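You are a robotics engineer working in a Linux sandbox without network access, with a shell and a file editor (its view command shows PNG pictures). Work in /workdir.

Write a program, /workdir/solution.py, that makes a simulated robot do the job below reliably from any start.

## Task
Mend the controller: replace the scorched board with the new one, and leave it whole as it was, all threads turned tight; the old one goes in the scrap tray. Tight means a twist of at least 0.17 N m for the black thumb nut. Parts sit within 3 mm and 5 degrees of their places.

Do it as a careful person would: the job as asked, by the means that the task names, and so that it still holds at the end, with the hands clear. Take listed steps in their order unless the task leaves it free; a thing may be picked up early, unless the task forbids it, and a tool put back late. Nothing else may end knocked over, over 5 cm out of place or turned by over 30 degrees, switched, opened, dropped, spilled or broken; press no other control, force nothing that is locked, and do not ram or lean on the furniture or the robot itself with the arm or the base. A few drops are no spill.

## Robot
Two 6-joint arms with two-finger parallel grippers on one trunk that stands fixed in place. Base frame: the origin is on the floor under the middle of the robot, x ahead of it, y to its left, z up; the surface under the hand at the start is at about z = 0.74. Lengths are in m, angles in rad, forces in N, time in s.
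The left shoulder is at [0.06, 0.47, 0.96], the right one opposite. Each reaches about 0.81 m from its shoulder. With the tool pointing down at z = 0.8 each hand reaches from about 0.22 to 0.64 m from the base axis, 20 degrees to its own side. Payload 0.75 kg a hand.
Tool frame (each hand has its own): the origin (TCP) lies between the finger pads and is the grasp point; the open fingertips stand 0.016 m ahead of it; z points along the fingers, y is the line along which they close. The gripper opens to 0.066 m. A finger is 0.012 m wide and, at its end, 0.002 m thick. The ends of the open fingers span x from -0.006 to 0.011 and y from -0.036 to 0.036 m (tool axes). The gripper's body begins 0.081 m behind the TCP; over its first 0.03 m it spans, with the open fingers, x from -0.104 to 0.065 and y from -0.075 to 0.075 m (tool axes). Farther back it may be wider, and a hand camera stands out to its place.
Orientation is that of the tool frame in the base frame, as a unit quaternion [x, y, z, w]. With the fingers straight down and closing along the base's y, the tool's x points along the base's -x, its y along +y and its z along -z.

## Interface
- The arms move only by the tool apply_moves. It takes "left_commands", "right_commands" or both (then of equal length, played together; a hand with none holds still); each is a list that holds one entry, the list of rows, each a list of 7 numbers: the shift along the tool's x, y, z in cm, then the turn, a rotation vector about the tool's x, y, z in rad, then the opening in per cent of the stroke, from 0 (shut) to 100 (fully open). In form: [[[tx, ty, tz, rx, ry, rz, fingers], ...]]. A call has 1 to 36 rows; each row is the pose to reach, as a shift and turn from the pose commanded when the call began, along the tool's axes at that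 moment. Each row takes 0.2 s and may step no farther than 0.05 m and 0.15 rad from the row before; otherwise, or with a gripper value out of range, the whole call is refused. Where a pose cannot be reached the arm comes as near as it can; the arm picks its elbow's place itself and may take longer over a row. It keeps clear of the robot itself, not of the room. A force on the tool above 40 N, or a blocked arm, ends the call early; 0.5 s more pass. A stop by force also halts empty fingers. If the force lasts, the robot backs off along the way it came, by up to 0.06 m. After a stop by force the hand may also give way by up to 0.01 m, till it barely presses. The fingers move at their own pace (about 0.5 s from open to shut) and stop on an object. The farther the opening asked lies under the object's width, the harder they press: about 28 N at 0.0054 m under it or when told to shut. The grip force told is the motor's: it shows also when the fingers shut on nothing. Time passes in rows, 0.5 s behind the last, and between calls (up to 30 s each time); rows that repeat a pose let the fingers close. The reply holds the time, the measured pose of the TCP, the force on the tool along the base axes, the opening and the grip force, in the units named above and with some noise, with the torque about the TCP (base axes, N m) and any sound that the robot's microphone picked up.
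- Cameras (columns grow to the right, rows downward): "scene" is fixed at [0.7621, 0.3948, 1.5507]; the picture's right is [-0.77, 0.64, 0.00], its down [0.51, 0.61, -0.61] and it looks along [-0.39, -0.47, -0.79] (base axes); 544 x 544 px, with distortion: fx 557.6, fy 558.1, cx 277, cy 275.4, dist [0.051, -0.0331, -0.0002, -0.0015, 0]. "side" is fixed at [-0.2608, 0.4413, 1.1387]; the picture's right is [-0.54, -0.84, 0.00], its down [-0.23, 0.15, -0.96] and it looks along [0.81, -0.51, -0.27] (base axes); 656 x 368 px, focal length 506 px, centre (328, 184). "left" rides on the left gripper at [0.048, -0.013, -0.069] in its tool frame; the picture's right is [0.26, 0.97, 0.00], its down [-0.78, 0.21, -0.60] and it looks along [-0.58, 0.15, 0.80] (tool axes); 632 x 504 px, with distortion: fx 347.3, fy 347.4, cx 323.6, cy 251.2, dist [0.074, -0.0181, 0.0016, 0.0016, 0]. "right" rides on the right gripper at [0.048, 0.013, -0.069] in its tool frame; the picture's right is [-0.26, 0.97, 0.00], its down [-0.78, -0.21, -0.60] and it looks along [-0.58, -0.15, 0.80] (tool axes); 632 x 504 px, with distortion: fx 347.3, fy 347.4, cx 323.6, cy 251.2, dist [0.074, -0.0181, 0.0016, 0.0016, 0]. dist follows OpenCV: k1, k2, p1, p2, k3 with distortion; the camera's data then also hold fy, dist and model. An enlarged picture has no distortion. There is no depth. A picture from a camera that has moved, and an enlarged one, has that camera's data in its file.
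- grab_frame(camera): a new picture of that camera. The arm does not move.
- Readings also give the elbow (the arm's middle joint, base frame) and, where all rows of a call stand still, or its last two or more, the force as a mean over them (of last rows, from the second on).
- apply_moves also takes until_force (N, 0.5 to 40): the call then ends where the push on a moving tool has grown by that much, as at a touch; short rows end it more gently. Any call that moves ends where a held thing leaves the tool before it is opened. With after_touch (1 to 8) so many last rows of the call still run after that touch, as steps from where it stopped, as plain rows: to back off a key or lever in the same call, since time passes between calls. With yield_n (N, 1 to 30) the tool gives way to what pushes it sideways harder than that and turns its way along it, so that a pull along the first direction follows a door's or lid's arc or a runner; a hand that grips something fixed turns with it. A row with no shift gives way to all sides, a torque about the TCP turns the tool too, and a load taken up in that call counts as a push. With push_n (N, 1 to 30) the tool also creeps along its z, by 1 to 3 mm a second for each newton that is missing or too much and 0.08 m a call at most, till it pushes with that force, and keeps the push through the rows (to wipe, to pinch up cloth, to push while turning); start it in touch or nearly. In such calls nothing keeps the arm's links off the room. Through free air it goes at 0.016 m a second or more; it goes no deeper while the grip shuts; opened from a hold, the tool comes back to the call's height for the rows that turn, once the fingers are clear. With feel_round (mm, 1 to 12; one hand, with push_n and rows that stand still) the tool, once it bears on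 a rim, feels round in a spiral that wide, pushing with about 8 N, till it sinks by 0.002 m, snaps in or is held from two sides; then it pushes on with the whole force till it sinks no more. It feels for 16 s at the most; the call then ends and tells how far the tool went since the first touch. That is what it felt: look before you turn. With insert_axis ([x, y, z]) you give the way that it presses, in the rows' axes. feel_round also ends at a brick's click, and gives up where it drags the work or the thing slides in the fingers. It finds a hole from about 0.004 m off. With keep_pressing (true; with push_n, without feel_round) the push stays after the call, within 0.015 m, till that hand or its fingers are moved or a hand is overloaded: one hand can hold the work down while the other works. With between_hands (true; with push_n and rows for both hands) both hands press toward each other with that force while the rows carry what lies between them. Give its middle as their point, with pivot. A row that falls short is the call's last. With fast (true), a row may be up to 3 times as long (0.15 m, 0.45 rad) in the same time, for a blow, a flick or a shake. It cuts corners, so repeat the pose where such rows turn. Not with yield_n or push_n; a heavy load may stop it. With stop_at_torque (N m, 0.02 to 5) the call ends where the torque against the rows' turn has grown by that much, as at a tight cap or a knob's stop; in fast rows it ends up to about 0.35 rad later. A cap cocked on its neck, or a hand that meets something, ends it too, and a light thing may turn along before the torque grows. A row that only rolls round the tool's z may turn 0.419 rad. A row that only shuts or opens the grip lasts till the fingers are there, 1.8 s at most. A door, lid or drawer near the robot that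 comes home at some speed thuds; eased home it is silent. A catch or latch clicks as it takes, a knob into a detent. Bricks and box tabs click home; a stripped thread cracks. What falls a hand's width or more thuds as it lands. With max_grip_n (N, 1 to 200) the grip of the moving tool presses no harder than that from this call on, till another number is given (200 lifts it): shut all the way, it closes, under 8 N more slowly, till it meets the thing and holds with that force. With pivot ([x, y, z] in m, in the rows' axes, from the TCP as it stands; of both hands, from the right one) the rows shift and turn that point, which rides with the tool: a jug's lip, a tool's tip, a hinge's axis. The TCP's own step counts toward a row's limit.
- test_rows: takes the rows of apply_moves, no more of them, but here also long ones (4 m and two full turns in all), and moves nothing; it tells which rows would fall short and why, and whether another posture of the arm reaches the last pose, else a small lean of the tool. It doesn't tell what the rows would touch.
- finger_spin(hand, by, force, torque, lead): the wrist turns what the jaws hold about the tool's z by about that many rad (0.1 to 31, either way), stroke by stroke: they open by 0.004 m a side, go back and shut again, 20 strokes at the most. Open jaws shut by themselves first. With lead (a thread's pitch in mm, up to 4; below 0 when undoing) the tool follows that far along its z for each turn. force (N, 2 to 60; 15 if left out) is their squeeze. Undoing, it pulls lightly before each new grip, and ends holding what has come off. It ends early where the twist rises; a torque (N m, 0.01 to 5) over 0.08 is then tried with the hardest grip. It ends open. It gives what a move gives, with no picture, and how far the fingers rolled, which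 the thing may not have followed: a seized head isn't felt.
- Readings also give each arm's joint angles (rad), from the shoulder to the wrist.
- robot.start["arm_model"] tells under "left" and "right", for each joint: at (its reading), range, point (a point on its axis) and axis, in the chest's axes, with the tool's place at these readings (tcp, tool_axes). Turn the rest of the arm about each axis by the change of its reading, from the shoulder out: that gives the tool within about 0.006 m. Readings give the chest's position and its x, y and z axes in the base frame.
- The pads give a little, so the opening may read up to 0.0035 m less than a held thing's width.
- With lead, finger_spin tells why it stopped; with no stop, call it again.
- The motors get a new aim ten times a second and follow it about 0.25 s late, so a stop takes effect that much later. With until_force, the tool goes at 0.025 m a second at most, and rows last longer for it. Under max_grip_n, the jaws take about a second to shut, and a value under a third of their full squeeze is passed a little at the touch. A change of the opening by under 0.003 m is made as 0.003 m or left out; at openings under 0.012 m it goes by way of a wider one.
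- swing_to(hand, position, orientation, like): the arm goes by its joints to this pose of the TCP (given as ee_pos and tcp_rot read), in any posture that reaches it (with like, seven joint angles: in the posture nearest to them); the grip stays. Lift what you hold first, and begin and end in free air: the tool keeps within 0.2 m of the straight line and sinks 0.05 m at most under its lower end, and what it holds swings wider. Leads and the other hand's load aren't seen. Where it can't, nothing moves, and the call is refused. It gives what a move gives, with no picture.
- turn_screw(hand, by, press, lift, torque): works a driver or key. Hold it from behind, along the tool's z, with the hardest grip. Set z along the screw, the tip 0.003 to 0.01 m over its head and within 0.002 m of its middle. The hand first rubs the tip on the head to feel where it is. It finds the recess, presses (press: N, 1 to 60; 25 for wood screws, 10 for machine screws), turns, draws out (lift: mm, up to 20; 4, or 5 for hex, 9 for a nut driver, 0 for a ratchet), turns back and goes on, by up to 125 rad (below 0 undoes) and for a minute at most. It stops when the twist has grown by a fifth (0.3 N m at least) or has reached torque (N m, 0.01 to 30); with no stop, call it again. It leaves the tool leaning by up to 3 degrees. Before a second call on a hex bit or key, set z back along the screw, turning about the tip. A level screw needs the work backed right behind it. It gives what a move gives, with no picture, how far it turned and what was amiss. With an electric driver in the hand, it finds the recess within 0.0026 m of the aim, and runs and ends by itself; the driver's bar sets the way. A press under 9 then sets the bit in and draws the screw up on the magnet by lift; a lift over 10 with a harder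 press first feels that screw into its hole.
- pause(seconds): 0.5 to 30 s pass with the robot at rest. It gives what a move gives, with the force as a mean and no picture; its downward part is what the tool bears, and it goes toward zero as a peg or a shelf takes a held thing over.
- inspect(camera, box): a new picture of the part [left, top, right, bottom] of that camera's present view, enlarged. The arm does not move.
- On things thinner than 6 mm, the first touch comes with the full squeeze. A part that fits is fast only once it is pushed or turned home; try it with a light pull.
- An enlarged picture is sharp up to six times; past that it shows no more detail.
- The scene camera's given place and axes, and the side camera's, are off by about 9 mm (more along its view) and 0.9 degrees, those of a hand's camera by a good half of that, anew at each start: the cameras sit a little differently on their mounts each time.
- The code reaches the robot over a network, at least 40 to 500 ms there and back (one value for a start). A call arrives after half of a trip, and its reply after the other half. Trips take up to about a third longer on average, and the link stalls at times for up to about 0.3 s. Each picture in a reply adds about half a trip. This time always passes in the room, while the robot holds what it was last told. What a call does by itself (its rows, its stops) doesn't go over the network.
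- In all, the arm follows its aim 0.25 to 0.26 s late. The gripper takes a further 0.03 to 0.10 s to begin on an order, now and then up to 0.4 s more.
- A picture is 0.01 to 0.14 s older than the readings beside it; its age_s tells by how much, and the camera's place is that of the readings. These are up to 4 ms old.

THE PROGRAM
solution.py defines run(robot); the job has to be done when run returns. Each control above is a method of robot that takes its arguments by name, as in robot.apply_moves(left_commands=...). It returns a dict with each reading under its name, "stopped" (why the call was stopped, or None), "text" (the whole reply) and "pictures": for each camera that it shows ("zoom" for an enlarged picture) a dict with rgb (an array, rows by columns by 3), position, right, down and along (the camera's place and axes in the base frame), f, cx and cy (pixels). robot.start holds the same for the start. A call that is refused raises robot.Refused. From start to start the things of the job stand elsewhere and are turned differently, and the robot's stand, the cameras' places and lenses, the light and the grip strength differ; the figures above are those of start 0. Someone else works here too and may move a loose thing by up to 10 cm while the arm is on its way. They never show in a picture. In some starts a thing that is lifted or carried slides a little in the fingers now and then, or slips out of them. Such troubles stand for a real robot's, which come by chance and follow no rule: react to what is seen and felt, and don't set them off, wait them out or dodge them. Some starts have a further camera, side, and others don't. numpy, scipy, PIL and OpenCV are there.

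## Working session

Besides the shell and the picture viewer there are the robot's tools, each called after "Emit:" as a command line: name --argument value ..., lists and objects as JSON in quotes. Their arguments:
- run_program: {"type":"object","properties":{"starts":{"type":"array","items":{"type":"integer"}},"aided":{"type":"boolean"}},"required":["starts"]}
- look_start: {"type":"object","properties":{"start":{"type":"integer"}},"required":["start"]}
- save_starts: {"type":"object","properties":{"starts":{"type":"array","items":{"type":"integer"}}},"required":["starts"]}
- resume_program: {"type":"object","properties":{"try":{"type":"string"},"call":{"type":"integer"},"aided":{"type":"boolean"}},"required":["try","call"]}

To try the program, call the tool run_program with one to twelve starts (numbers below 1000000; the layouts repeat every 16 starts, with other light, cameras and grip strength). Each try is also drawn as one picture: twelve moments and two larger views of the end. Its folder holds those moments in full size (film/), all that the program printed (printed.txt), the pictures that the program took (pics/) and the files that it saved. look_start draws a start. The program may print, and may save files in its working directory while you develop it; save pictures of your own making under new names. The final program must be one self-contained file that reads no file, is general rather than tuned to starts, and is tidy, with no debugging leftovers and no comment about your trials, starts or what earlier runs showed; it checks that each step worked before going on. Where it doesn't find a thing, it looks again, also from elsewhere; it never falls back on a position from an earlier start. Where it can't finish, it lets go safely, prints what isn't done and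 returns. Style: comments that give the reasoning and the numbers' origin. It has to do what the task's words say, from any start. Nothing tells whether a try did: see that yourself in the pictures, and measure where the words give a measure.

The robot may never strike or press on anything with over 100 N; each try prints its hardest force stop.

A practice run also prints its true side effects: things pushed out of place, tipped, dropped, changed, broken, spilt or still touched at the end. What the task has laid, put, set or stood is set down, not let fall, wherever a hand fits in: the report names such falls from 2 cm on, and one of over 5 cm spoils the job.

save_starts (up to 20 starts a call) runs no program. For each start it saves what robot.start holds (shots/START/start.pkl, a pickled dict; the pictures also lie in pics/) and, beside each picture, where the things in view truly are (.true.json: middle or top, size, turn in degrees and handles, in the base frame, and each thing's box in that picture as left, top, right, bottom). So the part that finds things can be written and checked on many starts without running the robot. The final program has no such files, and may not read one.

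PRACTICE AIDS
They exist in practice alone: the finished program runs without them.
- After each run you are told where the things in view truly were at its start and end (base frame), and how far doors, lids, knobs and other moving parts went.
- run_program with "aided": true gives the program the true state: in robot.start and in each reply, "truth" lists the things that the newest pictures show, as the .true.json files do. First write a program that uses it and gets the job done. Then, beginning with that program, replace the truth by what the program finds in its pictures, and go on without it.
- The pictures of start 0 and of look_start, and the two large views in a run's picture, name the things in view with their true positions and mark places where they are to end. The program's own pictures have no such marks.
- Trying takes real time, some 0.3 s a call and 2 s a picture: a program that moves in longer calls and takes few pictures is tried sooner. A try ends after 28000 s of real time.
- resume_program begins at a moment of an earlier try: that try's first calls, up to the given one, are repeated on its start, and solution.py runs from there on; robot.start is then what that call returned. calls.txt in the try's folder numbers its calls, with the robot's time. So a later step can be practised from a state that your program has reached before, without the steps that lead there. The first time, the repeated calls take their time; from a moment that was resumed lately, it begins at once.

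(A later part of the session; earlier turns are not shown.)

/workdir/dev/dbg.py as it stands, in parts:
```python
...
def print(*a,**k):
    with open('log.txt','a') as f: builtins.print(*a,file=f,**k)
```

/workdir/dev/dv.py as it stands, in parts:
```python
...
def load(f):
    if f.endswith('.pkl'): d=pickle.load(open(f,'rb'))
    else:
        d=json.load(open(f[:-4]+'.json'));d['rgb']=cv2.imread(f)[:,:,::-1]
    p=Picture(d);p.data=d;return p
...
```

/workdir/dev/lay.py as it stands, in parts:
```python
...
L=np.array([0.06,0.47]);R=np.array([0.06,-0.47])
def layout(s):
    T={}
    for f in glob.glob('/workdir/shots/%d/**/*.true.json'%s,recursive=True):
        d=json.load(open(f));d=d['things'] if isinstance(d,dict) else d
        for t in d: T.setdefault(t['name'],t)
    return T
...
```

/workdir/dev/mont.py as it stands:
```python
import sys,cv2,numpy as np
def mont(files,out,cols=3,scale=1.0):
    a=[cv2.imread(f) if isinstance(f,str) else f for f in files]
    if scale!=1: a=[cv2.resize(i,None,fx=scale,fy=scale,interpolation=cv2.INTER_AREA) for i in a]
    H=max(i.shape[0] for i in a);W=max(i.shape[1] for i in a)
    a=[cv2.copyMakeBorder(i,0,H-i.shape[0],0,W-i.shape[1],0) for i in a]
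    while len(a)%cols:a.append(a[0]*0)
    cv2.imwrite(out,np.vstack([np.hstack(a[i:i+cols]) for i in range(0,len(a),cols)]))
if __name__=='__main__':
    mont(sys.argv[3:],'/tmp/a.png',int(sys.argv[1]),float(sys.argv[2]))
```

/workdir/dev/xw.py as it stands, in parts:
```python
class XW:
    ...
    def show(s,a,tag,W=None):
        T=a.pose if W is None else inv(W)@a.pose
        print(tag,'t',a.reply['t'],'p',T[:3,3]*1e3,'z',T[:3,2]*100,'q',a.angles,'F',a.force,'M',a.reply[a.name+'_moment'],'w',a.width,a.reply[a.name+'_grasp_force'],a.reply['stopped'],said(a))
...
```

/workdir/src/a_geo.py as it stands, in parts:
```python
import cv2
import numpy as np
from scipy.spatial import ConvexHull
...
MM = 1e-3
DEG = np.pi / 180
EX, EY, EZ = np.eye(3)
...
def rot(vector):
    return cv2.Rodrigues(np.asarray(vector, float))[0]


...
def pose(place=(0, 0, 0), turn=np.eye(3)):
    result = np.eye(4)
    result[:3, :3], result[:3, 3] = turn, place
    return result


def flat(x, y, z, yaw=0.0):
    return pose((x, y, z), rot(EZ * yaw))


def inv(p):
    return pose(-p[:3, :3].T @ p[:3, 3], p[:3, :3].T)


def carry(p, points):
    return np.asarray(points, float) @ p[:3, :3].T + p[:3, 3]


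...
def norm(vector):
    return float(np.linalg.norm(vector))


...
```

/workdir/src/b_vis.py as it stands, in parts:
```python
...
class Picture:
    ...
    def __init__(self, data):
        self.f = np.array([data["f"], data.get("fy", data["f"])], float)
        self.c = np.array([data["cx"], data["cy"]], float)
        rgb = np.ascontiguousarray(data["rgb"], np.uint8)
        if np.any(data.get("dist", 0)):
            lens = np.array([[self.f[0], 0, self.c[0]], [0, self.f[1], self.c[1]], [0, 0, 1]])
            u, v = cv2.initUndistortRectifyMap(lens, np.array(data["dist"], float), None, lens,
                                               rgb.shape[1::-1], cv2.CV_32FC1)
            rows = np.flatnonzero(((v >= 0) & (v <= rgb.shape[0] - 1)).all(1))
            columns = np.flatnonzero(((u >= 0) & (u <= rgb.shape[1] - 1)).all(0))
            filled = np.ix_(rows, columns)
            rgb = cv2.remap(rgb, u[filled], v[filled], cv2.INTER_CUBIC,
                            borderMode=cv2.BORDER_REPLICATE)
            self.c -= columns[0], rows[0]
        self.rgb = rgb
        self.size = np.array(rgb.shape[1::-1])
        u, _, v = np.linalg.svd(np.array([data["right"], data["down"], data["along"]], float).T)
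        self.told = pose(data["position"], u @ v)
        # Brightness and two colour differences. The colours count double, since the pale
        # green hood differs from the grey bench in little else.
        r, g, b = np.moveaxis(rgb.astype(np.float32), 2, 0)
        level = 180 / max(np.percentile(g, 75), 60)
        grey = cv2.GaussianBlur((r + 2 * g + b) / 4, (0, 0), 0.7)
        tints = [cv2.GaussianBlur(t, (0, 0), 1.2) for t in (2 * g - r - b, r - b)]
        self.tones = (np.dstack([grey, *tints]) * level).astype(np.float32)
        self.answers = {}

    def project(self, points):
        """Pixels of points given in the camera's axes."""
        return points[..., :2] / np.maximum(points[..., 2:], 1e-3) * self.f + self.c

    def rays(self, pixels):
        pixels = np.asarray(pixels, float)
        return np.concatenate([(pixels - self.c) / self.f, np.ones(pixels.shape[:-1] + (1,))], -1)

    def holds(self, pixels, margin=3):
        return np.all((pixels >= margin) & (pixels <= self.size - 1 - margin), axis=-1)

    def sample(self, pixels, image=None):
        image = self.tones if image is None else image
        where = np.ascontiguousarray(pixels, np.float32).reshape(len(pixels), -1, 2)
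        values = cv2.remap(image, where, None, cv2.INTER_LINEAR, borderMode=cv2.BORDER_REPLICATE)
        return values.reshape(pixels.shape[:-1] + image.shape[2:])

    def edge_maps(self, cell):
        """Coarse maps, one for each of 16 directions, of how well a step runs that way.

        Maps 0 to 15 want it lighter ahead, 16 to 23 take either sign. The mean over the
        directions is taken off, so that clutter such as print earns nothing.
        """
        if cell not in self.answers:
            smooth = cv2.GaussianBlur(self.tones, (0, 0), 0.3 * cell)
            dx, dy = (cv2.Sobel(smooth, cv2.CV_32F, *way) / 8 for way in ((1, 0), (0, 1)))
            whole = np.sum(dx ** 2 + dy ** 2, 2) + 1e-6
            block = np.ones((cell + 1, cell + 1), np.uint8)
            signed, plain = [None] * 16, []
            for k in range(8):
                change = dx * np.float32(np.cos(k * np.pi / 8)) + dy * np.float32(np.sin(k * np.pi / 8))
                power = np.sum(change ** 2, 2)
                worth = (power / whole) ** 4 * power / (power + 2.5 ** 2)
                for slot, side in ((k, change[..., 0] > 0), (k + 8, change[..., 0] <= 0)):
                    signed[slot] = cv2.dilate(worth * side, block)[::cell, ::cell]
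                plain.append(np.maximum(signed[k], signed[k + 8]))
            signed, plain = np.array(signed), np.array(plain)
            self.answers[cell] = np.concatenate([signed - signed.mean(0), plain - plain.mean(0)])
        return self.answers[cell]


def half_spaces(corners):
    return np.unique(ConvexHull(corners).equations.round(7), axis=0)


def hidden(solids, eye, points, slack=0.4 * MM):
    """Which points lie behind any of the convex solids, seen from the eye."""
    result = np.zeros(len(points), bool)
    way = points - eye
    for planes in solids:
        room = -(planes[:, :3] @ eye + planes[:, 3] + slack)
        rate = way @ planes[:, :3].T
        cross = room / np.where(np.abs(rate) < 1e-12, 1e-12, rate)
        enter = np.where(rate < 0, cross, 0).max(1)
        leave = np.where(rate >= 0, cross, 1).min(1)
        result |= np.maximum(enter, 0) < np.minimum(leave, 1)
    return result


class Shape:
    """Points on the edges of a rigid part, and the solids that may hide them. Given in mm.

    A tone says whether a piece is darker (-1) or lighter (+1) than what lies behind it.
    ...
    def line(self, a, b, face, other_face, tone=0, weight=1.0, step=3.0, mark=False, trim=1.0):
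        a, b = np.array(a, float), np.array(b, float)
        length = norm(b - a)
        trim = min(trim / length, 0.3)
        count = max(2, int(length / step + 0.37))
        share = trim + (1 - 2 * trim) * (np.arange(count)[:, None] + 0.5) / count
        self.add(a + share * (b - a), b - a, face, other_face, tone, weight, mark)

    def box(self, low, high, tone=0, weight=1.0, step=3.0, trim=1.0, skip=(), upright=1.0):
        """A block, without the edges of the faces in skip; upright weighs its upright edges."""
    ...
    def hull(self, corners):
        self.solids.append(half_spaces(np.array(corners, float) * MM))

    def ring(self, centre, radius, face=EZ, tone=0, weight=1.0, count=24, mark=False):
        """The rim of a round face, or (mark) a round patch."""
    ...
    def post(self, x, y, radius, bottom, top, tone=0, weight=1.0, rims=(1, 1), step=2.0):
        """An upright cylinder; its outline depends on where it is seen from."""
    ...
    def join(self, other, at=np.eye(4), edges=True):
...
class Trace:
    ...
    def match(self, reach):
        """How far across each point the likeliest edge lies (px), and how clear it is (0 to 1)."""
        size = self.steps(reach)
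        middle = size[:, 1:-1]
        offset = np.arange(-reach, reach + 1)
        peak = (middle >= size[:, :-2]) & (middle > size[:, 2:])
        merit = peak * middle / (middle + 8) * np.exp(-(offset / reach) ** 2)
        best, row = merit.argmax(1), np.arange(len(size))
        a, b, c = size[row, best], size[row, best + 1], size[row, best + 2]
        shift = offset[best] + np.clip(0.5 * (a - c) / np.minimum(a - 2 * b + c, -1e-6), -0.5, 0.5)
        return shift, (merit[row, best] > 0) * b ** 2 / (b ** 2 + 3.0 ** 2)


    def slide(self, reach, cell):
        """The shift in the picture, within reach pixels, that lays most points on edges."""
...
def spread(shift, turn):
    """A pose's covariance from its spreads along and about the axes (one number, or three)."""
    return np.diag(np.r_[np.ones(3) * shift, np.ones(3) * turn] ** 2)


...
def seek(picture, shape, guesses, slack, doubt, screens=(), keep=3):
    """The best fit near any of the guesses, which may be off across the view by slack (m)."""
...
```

View /tmp/b.png

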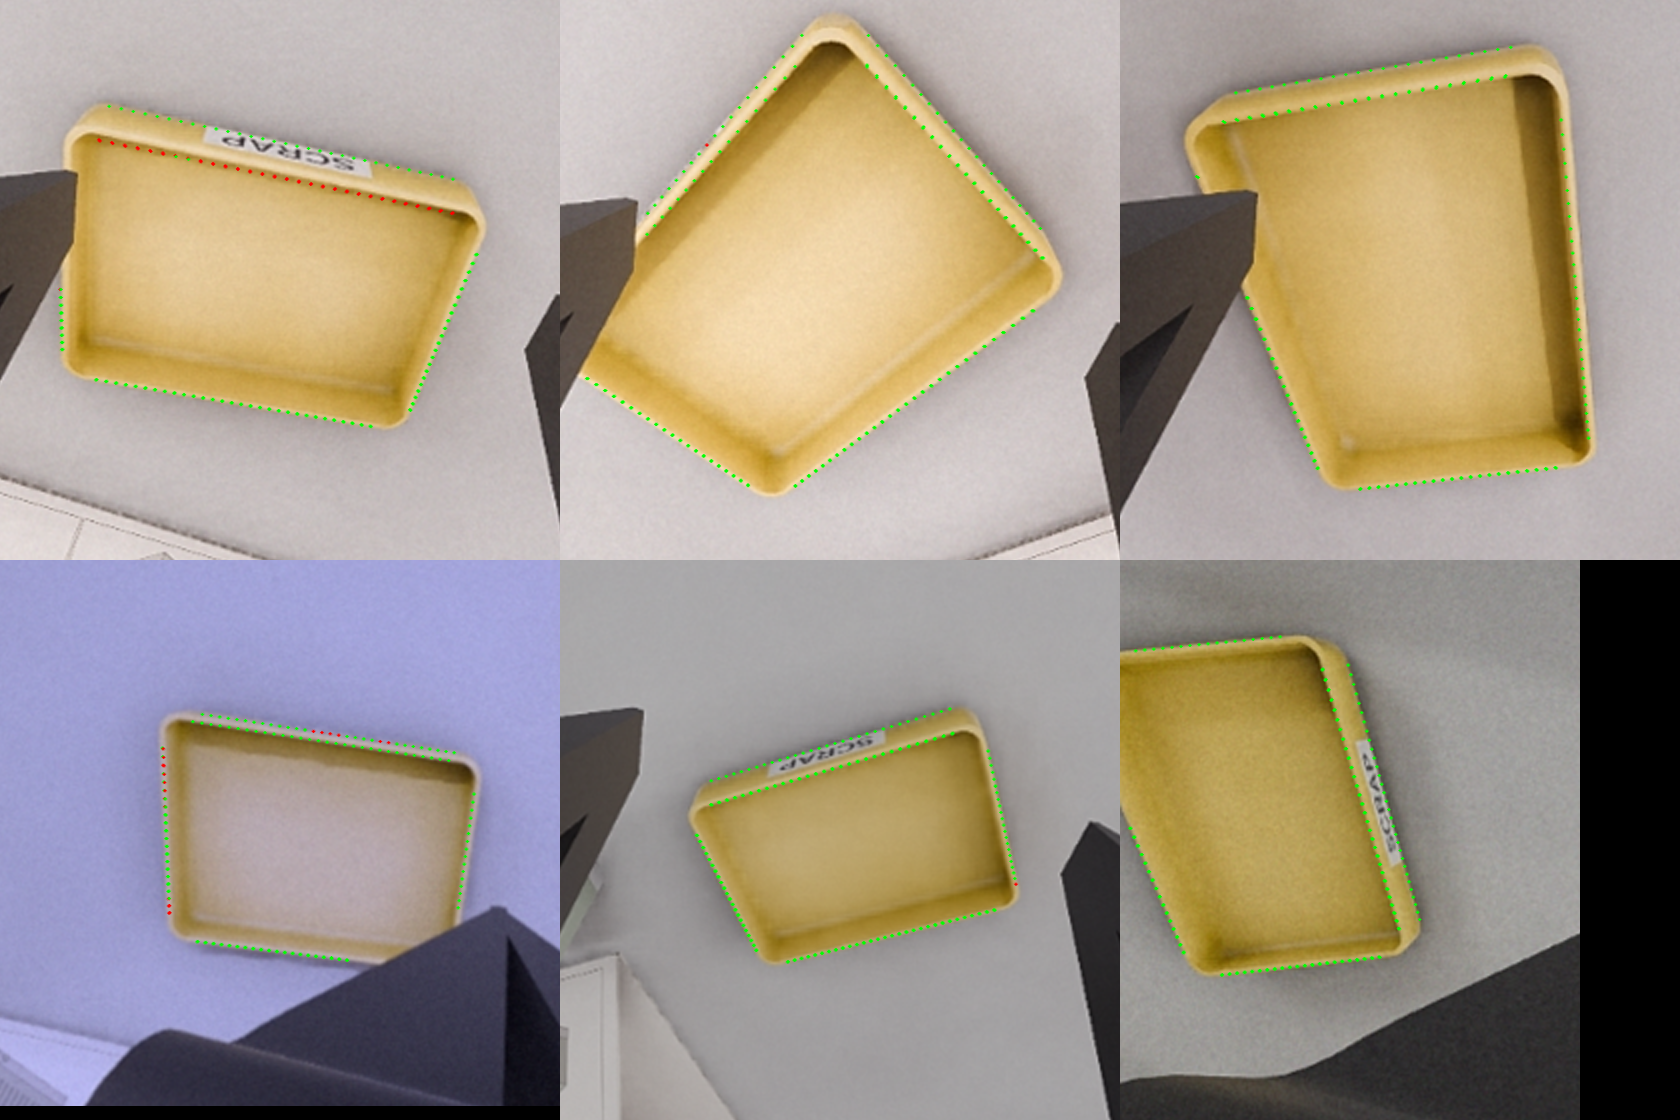

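View /tmp/a.png

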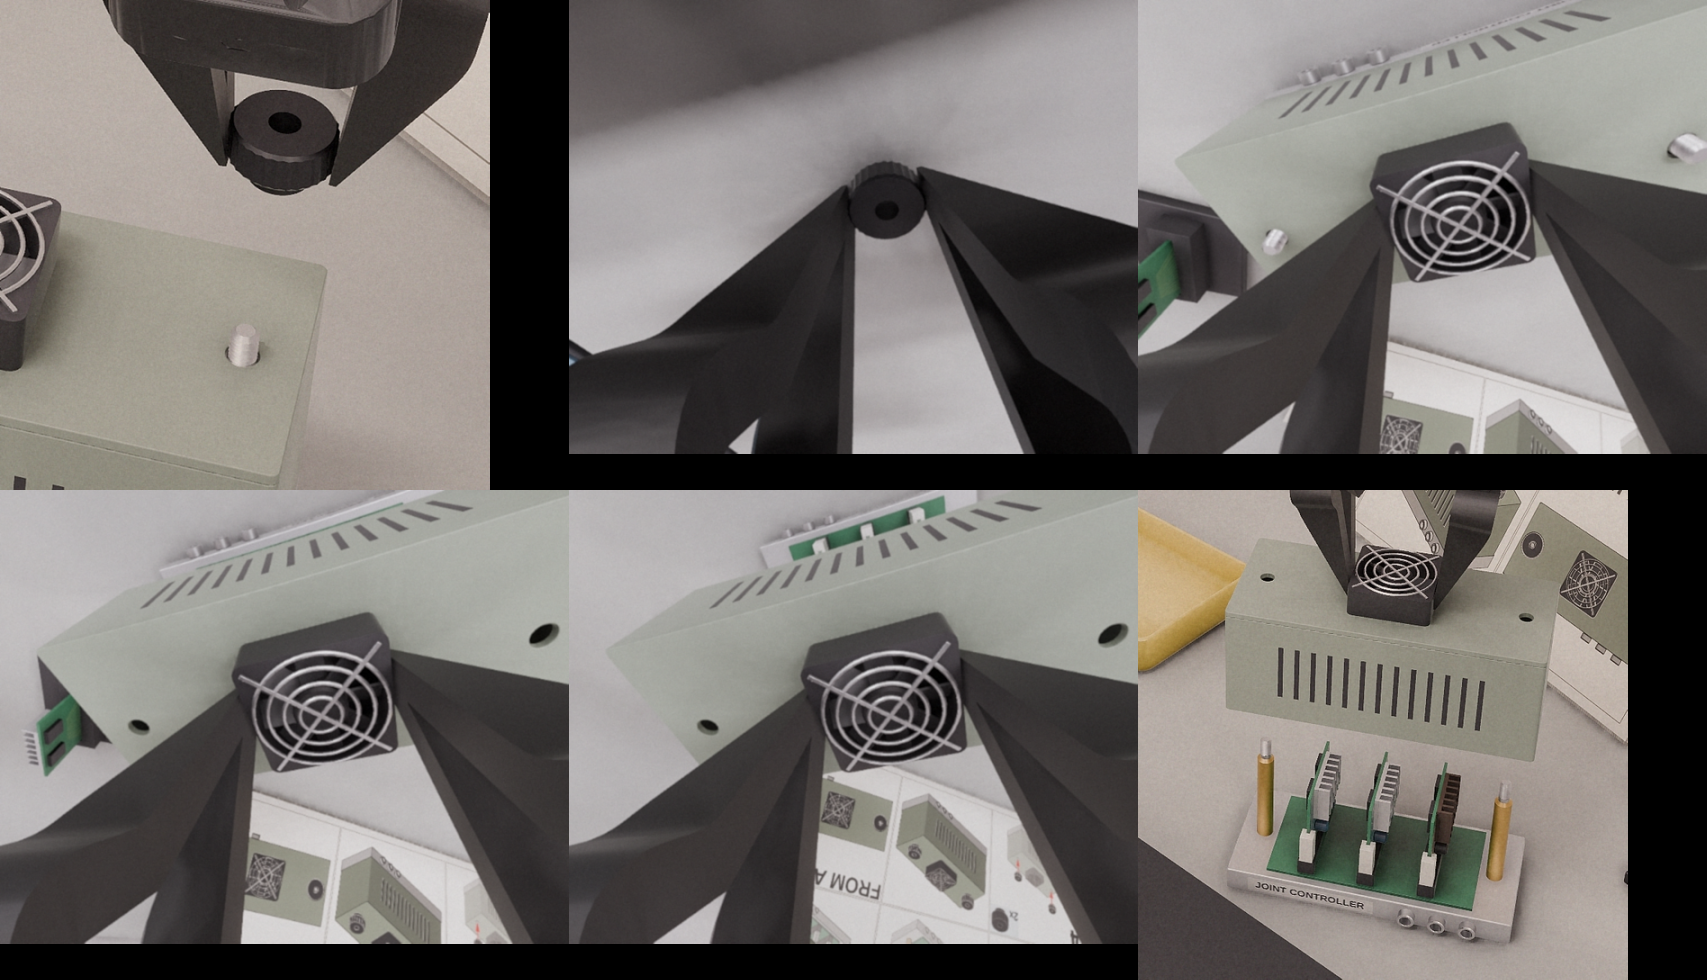

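```bash
cd /workdir; mkdir -p old; cp -r src old/src1; python3 - <<'E'
s=open('src/b_vis.py').read()
s=s.replace('''        self.answers = {}

''','''        self.answers = {}

''')
s=s.replace('''        return self.answers[cell]


def half_spaces''','''        return self.answers[cell]

    @cached_property
    def colours(self):
        """Maps from 0 to 1 of a few colours. Most of the lighter half of a picture is the
        grey bench, so that serves as the white balance."""
        rgb = cv2.GaussianBlur(self.rgb.astype(np.float32), (0, 0), 1.5) + 1
        rgb /= np.median(rgb[rgb[..., 1] >= 0.6 * np.percentile(rgb[..., 1], 90)], axis=0)
        r, g, b = np.moveaxis(rgb, 2, 0)
        light = rgb.mean(2)
        green, yellow = (g - (r + b) / 2) / light, ((r + g) / 2 - b) / light
        tint = np.hypot(green, 0.5 * yellow)
        return {"dark": ramp(light, 0.7, 0.5) * ramp(tint, 0.25, 0.15),
                "sage": ramp(green, 0.02, 0.045) * ramp(tint, 0.22, 0.14) * ramp(light, 0.35, 0.5),
                "green": ramp((g - r) / light, 0.12, 0.25) * ramp(green, 0.1, 0.18),
                "yellow": ramp(yellow, 0.08, 0.2) * ramp((r - g) / light, -0.02, 0.02),
                "grey": ramp(tint, 0.055, 0.035) * ramp(light, 0.5, 0.65)}


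def ramp(values, nothing, full):
    return np.clip((values - nothing) / (full - nothing), 0, 1)


def half_spaces''')
s=s.replace('''(b ** 2 + 3.0 ** 2)


    def slide''','''(b ** 2 + 3.0 ** 2)

    def slide''')
s+='''

def blind_spots(picture, screens):
    """The pixels that the screens cover."""
    grid = np.stack(np.meshgrid(*(np.arange(2, size, 4) for size in picture.size)), -1)
    covered = hidden(screens, np.zeros(3), picture.rays(grid.reshape(-1, 2)), -1.5 * MM)
    return cv2.resize(covered.reshape(grid.shape[:2]).astype(np.float32), tuple(picture.size))


def scan(picture, camera, marks, places, yaws, screens=()):
    """The likeliest few of the given places and yaws for a thing that stands on the bench.

    Its marks are points (mm), listed under the colour that they should show. Each colour has
    to be there; a mark out of sight counts as half met.
    """
    blind, view = blind_spots(picture, screens), inv(camera)
    feet = carry(view, places).astype(np.float32)
    scores = np.ones((len(yaws), len(places)))
    for colour, points in marks.items():
        image = (picture.colours[colour] * (1 - blind) + 0.5 * blind).astype(np.float32)
        for row, yaw in enumerate(yaws):
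            offsets = np.array(points) * MM @ (view[:3, :3] @ rot(EZ * yaw)).T
            pixels = picture.project(feet[:, None] + offsets.astype(np.float32))
            scores[row] *= np.where(picture.holds(pixels), picture.sample(pixels, image), 0.5).mean(1)
    scores **= 1 / len(marks)
    found = []
    while len(found) < 4 and scores.max() > 0.6:
        row, column = np.unravel_index(scores.argmax(), scores.shape)
        found.append(flat(*places[column], yaws[row]))
        scores[np.ix_(np.abs(np.sin(yaws - yaws[row])) < 0.3,
                      np.linalg.norm(places - places[column], axis=1) < 0.025)] = 0
    return found
'''
open('src/b_vis.py','w').write(s)
s=open('src/a_geo.py').read()
s=s.replace("import cv2\n","from functools import cached_property\n\nimport cv2\n",1)
open('src/a_geo.py','w').write(s)
E
cat > src/c_models.py <<'E'


# ---------------------------------------------------------------------------
# The parts, in mm, as measured in enlarged pictures. Each stands on z = 0.
# The controller's x runs along it, and the boards' heat sinks face that way.
# ---------------------------------------------------------------------------

BENCH = 0.74
STUD_X, STUD_TOP = 63.0, 80.5
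PLINTH, HOOD_HEIGHT, FAN_HEIGHT = 14.0, 60.0, 14.3
NUT_RADIUS, NUT_HEIGHT = 10.8, 14.0
SLOTS, SLOT_FLOOR, GUIDE_TOP = (-34.0, -2.0, 30.0), 15.6, 41.6
BOARD_HEIGHT, BOARD_FRONT, BOARD_BACK = 50.0, 9.0, -3.1


def at_mm(x, y, z):
    return pose(np.array([x, y, z]) * MM)


HOOD_SEAT = at_mm(0, 0, PLINTH)
NUT_SEATS = [at_mm(side * STUD_X, 0, PLINTH + HOOD_HEIGHT) for side in (-1, 1)]
BOARD_SEATS = [at_mm(x, 0, SLOT_FLOOR) for x in SLOTS]
REST_SEAT = at_mm(0.4, 0, 7.8) @ pose(turn=rot(EY * 1.5 * DEG))


def finger_shape(width):
    """Both fingers in the tool's axes: wedges whose inner faces spread by 5.5 degrees."""
    shape = Shape()
    for side in (-1, 1):
        def section(back):
            inner = side * (width / MM / 2 + 0.0967 * back)
            outer = inner + side * (2.45 + 0.324 * back)
            far, near, z = -1.35 - 0.35 * back, 8.45 + 0.208 * back, 16 - back
            return [(far, inner, z), (near + 0.6, inner, z), (near, outer, z), (far, outer, z)]
        tip = section(0)
        shape.line(tip[0], tip[1], -side * EY, EZ, -1, step=1)
        shape.line(tip[0], section(62)[0], -side * EY, -EX, -1, step=2)
        shape.line(tip[2], section(36)[2], EX, side * EY, -1, step=1.5)
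        shape.hull(tip + section(70))
    return shape


def nut_shape():
    shape = Shape()
    shape.post(0, 0, NUT_RADIUS, 5.2, NUT_HEIGHT - 0.2, -1)
    shape.ring((0, 0, NUT_HEIGHT), 3.05, count=10, mark=True)
    return shape


def hood_shape():
    shape = Shape()
    shape.box((-76, -33, 0), (76, 33, HOOD_HEIGHT), trim=3, upright=0.3)
    shape.box((-20, -20, HOOD_HEIGHT), (20, 20, HOOD_HEIGHT + FAN_HEIGHT), -1, step=2, trim=3,
              upright=0)
    for side in (-1, 1):
        for slit in range(-6, 7):
            for way in (-1, 1):
                x = 8.1 * slit + 1.2 * way
                shape.line((x, 33 * side, 13), (x, 33 * side, 44.5), side * EY, way * EX, -1, 0.5,
                           step=8, mark=True)
    return shape


def loose_hood_shape():
    shape = hood_shape()
    for side in (-1, 1):
        shape.ring((side * STUD_X, 0, HOOD_HEIGHT), 3.0, tone=-1, count=16, mark=True)
    return shape


def shut_shape(nuts):
    """The controller under its hood, with the nuts that are on it."""
    shape = Shape().join(hood_shape(), HOOD_SEAT)
    shape.box((-76, -33, 0), (76, 33, PLINTH), trim=3, weight=0.3, skip=("+z",), upright=0)
    for stud in nuts:
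        shape.join(nut_shape(), NUT_SEATS[stud])
    return shape


def board_shape(sink=1):
    """A board on its edge, with the heat sink toward +x; sink is that one's tone."""
    shape = Shape()
    shape.box((-0.8, -23, 0), (0.8, 23, BOARD_HEIGHT), step=2)
    shape.box((0.8, -15.1, 29.5), (2.8, 15.1, BOARD_HEIGHT), sink, step=2, skip=("-x", "+x"))
    for y in 4.78 * np.arange(-3, 4):
        shape.box((2.8, y - 0.76, 29.5), (BOARD_FRONT, y + 0.76, BOARD_HEIGHT), sink, 0.5,
                  skip=("-x", "-z"), trim=0.5)
    for y in (-10, 10):
        shape.box((BOARD_BACK, y - 4.9, 34.2), (-0.8, y + 4.9, 47.9), -1, 0.5, skip=("+x",))
    return shape


def open_shape(boards):
    """The open controller; boards gives the tone of the heat sink in each slot that is filled."""
    shape = Shape()
    shape.box((-75.7, -32.8, 0), (75.7, 32.8, 13.4), weight=0.3, trim=3, upright=0)
    shape.box((-55, -28.5, PLINTH), (55, 28.5, SLOT_FLOOR), -1, skip=("-z",), upright=0)
    for side in (-1, 1):
        shape.post(STUD_X * side, 0, 4.35, PLINTH, 71, rims=(1, 0))
        shape.post(STUD_X * side, 0, 2.5, 73, STUD_TOP, weight=0.5, rims=(0, 0))
    for slot, x in enumerate(SLOTS):
        shape.box((x - 4.4, -27.4, SLOT_FLOOR), (x + 4.4, 27.4, 24.6), -1, 0.5)
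        for y in (-24.05, 24.05):
            shape.box((x - 3.5, y - 3.5, 24.6), (x + 3.5, y + 3.5, GUIDE_TOP), 1, step=1.5, trim=0.7)
        if slot in boards:
            shape.join(board_shape(boards[slot]), BOARD_SEATS[slot])
    return shape


def rest_shape():
    shape = Shape()
    shape.box((-29.8, -34.85, 0), (29.8, 34.85, 7.2), -1, trim=2, upright=0.3)
    shape.box((-9.8, -29, 7.2), (9.8, 29, 21.4), -1, 0.5, skip=("-z",))
    return shape


def tray_shape():
    shape = Shape()
    shape.box((-75, -55, 1), (75, 55, 27), step=4, trim=12, upright=0)
    return shape


def mirrored(*points):
    return [(i * x, j * y, z) for x, y, z in points for i in (-1, 1) for j in (-1, 1)]


def hood_marks(foot):
    top = foot + HOOD_HEIGHT
    return {"dark": mirrored((17, 17, top + FAN_HEIGHT), (14, 5, top + FAN_HEIGHT), (5, 14, top + FAN_HEIGHT)),
            "sage": mirrored((38, 26, top), (70, 27, top), (42, 8, top))}


SHUT_MARKS = hood_marks(PLINTH)
OPEN_MARKS = {"green": mirrored((50, 24, 16), (50, 10, 16), (18, 8, 16)), "grey": mirrored((68, 25, 14))}
REST_MARKS = {"dark": mirrored((25, 30, 7), (25, 10, 7), (8, 31, 7)),
              "grey": mirrored((45, 20, 0), (20, 50, 0))}
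TRAY_MARKS = {"yellow": mirrored((68, 48, 26), (68, 15, 26), (25, 48, 26), (25, 15, 4)),
              "grey": mirrored((95, 30, 14), (45, 75, 14))}
NUT_MARKS = {"dark": mirrored((5, 5, 12)), "grey": mirrored((23, 10, 7), (10, 23, 7))}
E
cat > dev/m17.py <<'E'
from dv import *
from lay import layout
import time
T={'controller base':(shut_shape([0,1]),SHUT_MARKS),'card rest':(rest_shape().join(board_shape(),REST_SEAT),REST_MARKS),'scrap tray':(tray_shape(),TRAY_MARKS)}
xs,ys=np.meshgrid(np.arange(0.16,0.66,0.006),np.arange(-0.5,0.5,0.006));P=np.c_[xs.ravel(),ys.ravel(),np.full(xs.size,BENCH)]
for d in sorted(glob.glob('../runs/020_*')):
    s=int(d.split('start')[1]);L=layout(s%16)
    for n in('leftC','leftB','rightB','rightC'):
        pic=load(d+'/%s.pkl'%n);e=pic.data['extra'];scr=Shape().join(finger_shape(e['width']),e['eye']).solids;o='%d %-7s'%(s,n);t0=time.time()
        for name,(sh,mk) in T.items():
            pl=P[pic.holds(pic.project(carry(inv(pic.told),P)))]
            c=scan(pic,pic.told,mk,pl,np.arange(-180,0,10)*DEG,scr)
            tr=np.array(L.get(name,{'centre':[0.491,0.013]})['centre'][:2]);o+=' | '
            for W in c:
                f=seek(pic,sh,[inv(pic.told)@W@flat(0,0,dz,a*DEG) for dz in(-0.015,0,0.015) for a in((-5,0,5,175,180,185) if 'rest' in name else (-5,0,5))],0.015,spread(0.015,0.07),scr,keep=2)
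                if f: o+='%s%.2f/%d '%('*' if norm((pic.told@f.seen)[:2,3]-tr)<0.045 else '',f.share,f.count)
        print(o,'%.1fs'%(time.time()-t0))
E
cd dev; python3 m17.py
```

```text
32 leftC   | 0.30/102 0.37/97 0.25/82 0.24/91  | 0.00/0 0.00/0 0.00/0 0.00/0  | *0.93/131 *0.17/25 *0.22/38 *0.44/97  1.3s
32 leftB   | 0.07/33  |  | *0.94/79 *0.46/43 *0.35/41 *0.38/20  0.9s
32 rightB  | *0.91/526 *0.28/143 *0.28/167 *0.22/134  | *0.79/51 *0.67/64 *0.82/78 *0.35/18  | 0.60/52  1.3s
32 rightC  | 0.42/257 0.26/177 0.30/196 0.29/182  | *0.85/213 *0.45/161 *0.31/123 *0.36/149  |  1.5s
34 leftC   |  | 0.00/0 0.00/0 0.00/0 0.00/0  | *0.83/133 *0.23/33 *0.42/54 *0.50/54  1.1s
34 leftB   | 0.29/74 0.21/54 *0.24/69  | 0.51/53 0.66/83 0.24/19 0.25/44  | *0.98/110 *0.24/26 *0.19/14 *0.54/51  1.2s
34 rightB  | *0.76/331 *0.25/96 *0.25/84 *0.26/127  | 0.00/0 0.00/0 0.00/0 0.31/90  |  1.2s
34 rightC  | 0.39/234 0.24/113 0.23/135 0.30/175  | 0.00/0 0.00/0 0.00/0 0.00/0  | 0.16/5 0.00/0  1.2s
35 leftC   | 0.54/103  | 0.11/26 0.18/29 0.41/118 0.23/32  | *0.83/113 *0.30/50 *0.17/24 *0.19/25  1.2s
35 leftB   |  | 0.09/26 0.34/74 0.10/30 0.66/57  | *0.93/116 *0.90/53 *0.41/51 *0.18/23  1.1s
35 rightB  | *0.85/233 *0.33/108 *0.27/114 *0.19/80  | *0.78/275 *0.41/167 *0.32/94 *0.49/175  | 0.00/0 0.00/0  1.3s
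35 rightC  | 0.32/196 0.33/207 0.27/172 0.30/135  | *0.76/279 *0.61/193 *0.53/212 *0.21/66  | 0.39/18 0.44/18  1.6s
36 leftC   |  | 0.00/0 0.00/0 0.03/2 0.09/5  | *0.97/161 *0.22/32 *0.17/32 *0.19/31  1.0s
36 leftB   | *0.82/427 *0.32/163 *0.25/118 *0.22/113  | 0.44/175 0.21/53 0.35/108 0.38/127  | *0.91/89 *0.48/31 *0.36/27 *0.36/18  1.4s
36 rightB  | 0.17/66 0.11/39  | *0.73/276 *0.73/274 *0.47/170 *0.24/70  |  1.2s
36 rightC  | 0.28/160 0.44/269 0.26/148 0.30/199  | *0.39/141 *0.85/318 *0.37/101 *0.42/177  |  1.5s
39 leftC   |  | 0.05/2 0.00/0 0.00/0 0.00/0  | *0.99/132 *0.91/114 *0.49/57 *0.21/33  1.0s
39 leftB   | *0.76/372 *0.25/119 *0.33/129 *0.21/103  | *0.54/68 *0.23/30 *0.90/108 *0.25/45  |  1.2s
39 rightB  |  | *0.59/38 0.38/28 *0.82/53 *0.79/56  |  0.9s
39 rightC  | 0.25/80 0.21/53 0.17/59 0.20/82  | *0.70/247 *0.72/262 *0.42/170 *0.25/100  | 0.17/9 0.09/2  1.5s
41 leftC   | 0.28/116 0.27/91 0.37/127 0.30/81  | 0.28/104 0.23/50 0.22/77 0.24/69  | *0.44/52 *0.92/85 *0.97/90 *0.53/70  1.5s
41 leftB   |  | 0.29/73 0.33/76 0.13/43 0.19/61  | *0.99/90 *0.17/17 *0.17/17 *0.20/25  1.2s
41 rightB  | *0.89/219 *0.37/109  | *0.71/263 *0.70/261 *0.22/61 *0.33/132  |  1.2s
41 rightC  | *0.84/332 *0.28/126 0.42/237 *0.87/283  | *0.69/230 *0.28/99 *0.38/99 *0.28/92  | 0.00/0 0.00/0 0.00/0 0.24/10  1.4s
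42 leftC   | 0.30/173 0.34/180 0.29/117 0.26/152  | 0.42/92 0.22/91 0.30/141 0.34/106  | *0.99/164 *0.23/42 *0.36/56 *0.23/26  1.6s
42 leftB   | *0.73/202 *0.28/103 0.10/27 0.23/81  | 0.26/20 0.20/23 0.25/19 0.24/19  | *0.57/44 *0.38/33 *0.53/32 *0.44/26  1.3s
42 rightB  | 0.35/123 0.34/95 0.25/99 0.23/79  | *0.88/249 *0.45/109 *0.29/93 *0.31/108  | 0.00/0 0.00/0  1.3s
42 rightC  | 0.29/146 0.41/202 0.33/106 0.24/102  | *0.95/113 *0.72/68 *0.89/104 *0.88/102  |  1.3s
44 leftC   |  | 0.28/86 0.18/42 0.18/76 0.26/114  | *0.69/89 *0.99/90 *0.37/30 *0.22/31  1.3s
44 leftB   |  | 0.41/122 0.31/121 0.39/129 0.22/73  | *0.79/99 *0.33/30 *0.28/28 *0.44/59  1.3s
44 rightB  | *0.82/305 *0.41/136  | *0.83/237 *0.26/120 *0.24/82 *0.34/102  |  1.2s
44 rightC  | *0.79/246 *0.80/260 *0.35/139 *0.31/104  | *0.81/76 *0.46/54 *0.22/46 *0.83/77  | 0.37/16  1.2s
45 leftC   | 0.36/172 0.38/143 0.26/143 0.28/158  | 0.30/79 0.16/56 0.21/76 0.24/70  | 0.35/16 *1.00/59 *0.32/16 *0.53/30  1.6s
45 leftB   | 0.31/83 0.23/64 0.17/84 0.33/74  | 0.31/111 0.22/62 0.28/114 0.44/136  | *1.00/165 *0.16/28 *0.24/43 *0.18/28  1.6s
45 rightB  | *0.57/107  | *0.75/248 *0.37/117 *0.24/57 *0.75/245  | *0.73/107 *0.17/31 *0.20/31 *0.26/29  1.2s
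45 rightC  | 0.27/137 *0.25/61 *0.85/289 *0.25/64  | *0.66/250 *0.41/170 *0.52/201 *0.22/71  | 0.00/0 0.36/15 0.00/0 0.28/4  1.5s
47 leftC   | 0.35/181 0.31/178 0.26/165 0.32/176  | 0.42/147 0.44/150 0.28/114 0.34/139  | 0.13/11 *0.33/8 0.42/16 0.38/12  1.7s
47 leftB   |  | 0.47/36 0.19/25 0.77/39 0.33/33  | *1.00/78 *0.54/46 *0.30/31 0.35/31  1.1s
47 rightB  |  | *0.81/157 *0.39/74 *0.30/76 *0.69/87  | *0.24/14 0.23/15 *1.00/65 *0.18/16  0.9s
47 rightC  | *0.82/509 *0.28/159 0.27/118 0.22/80  | *0.77/292 *0.29/140 *0.35/131 *0.31/89  |  1.5s
```

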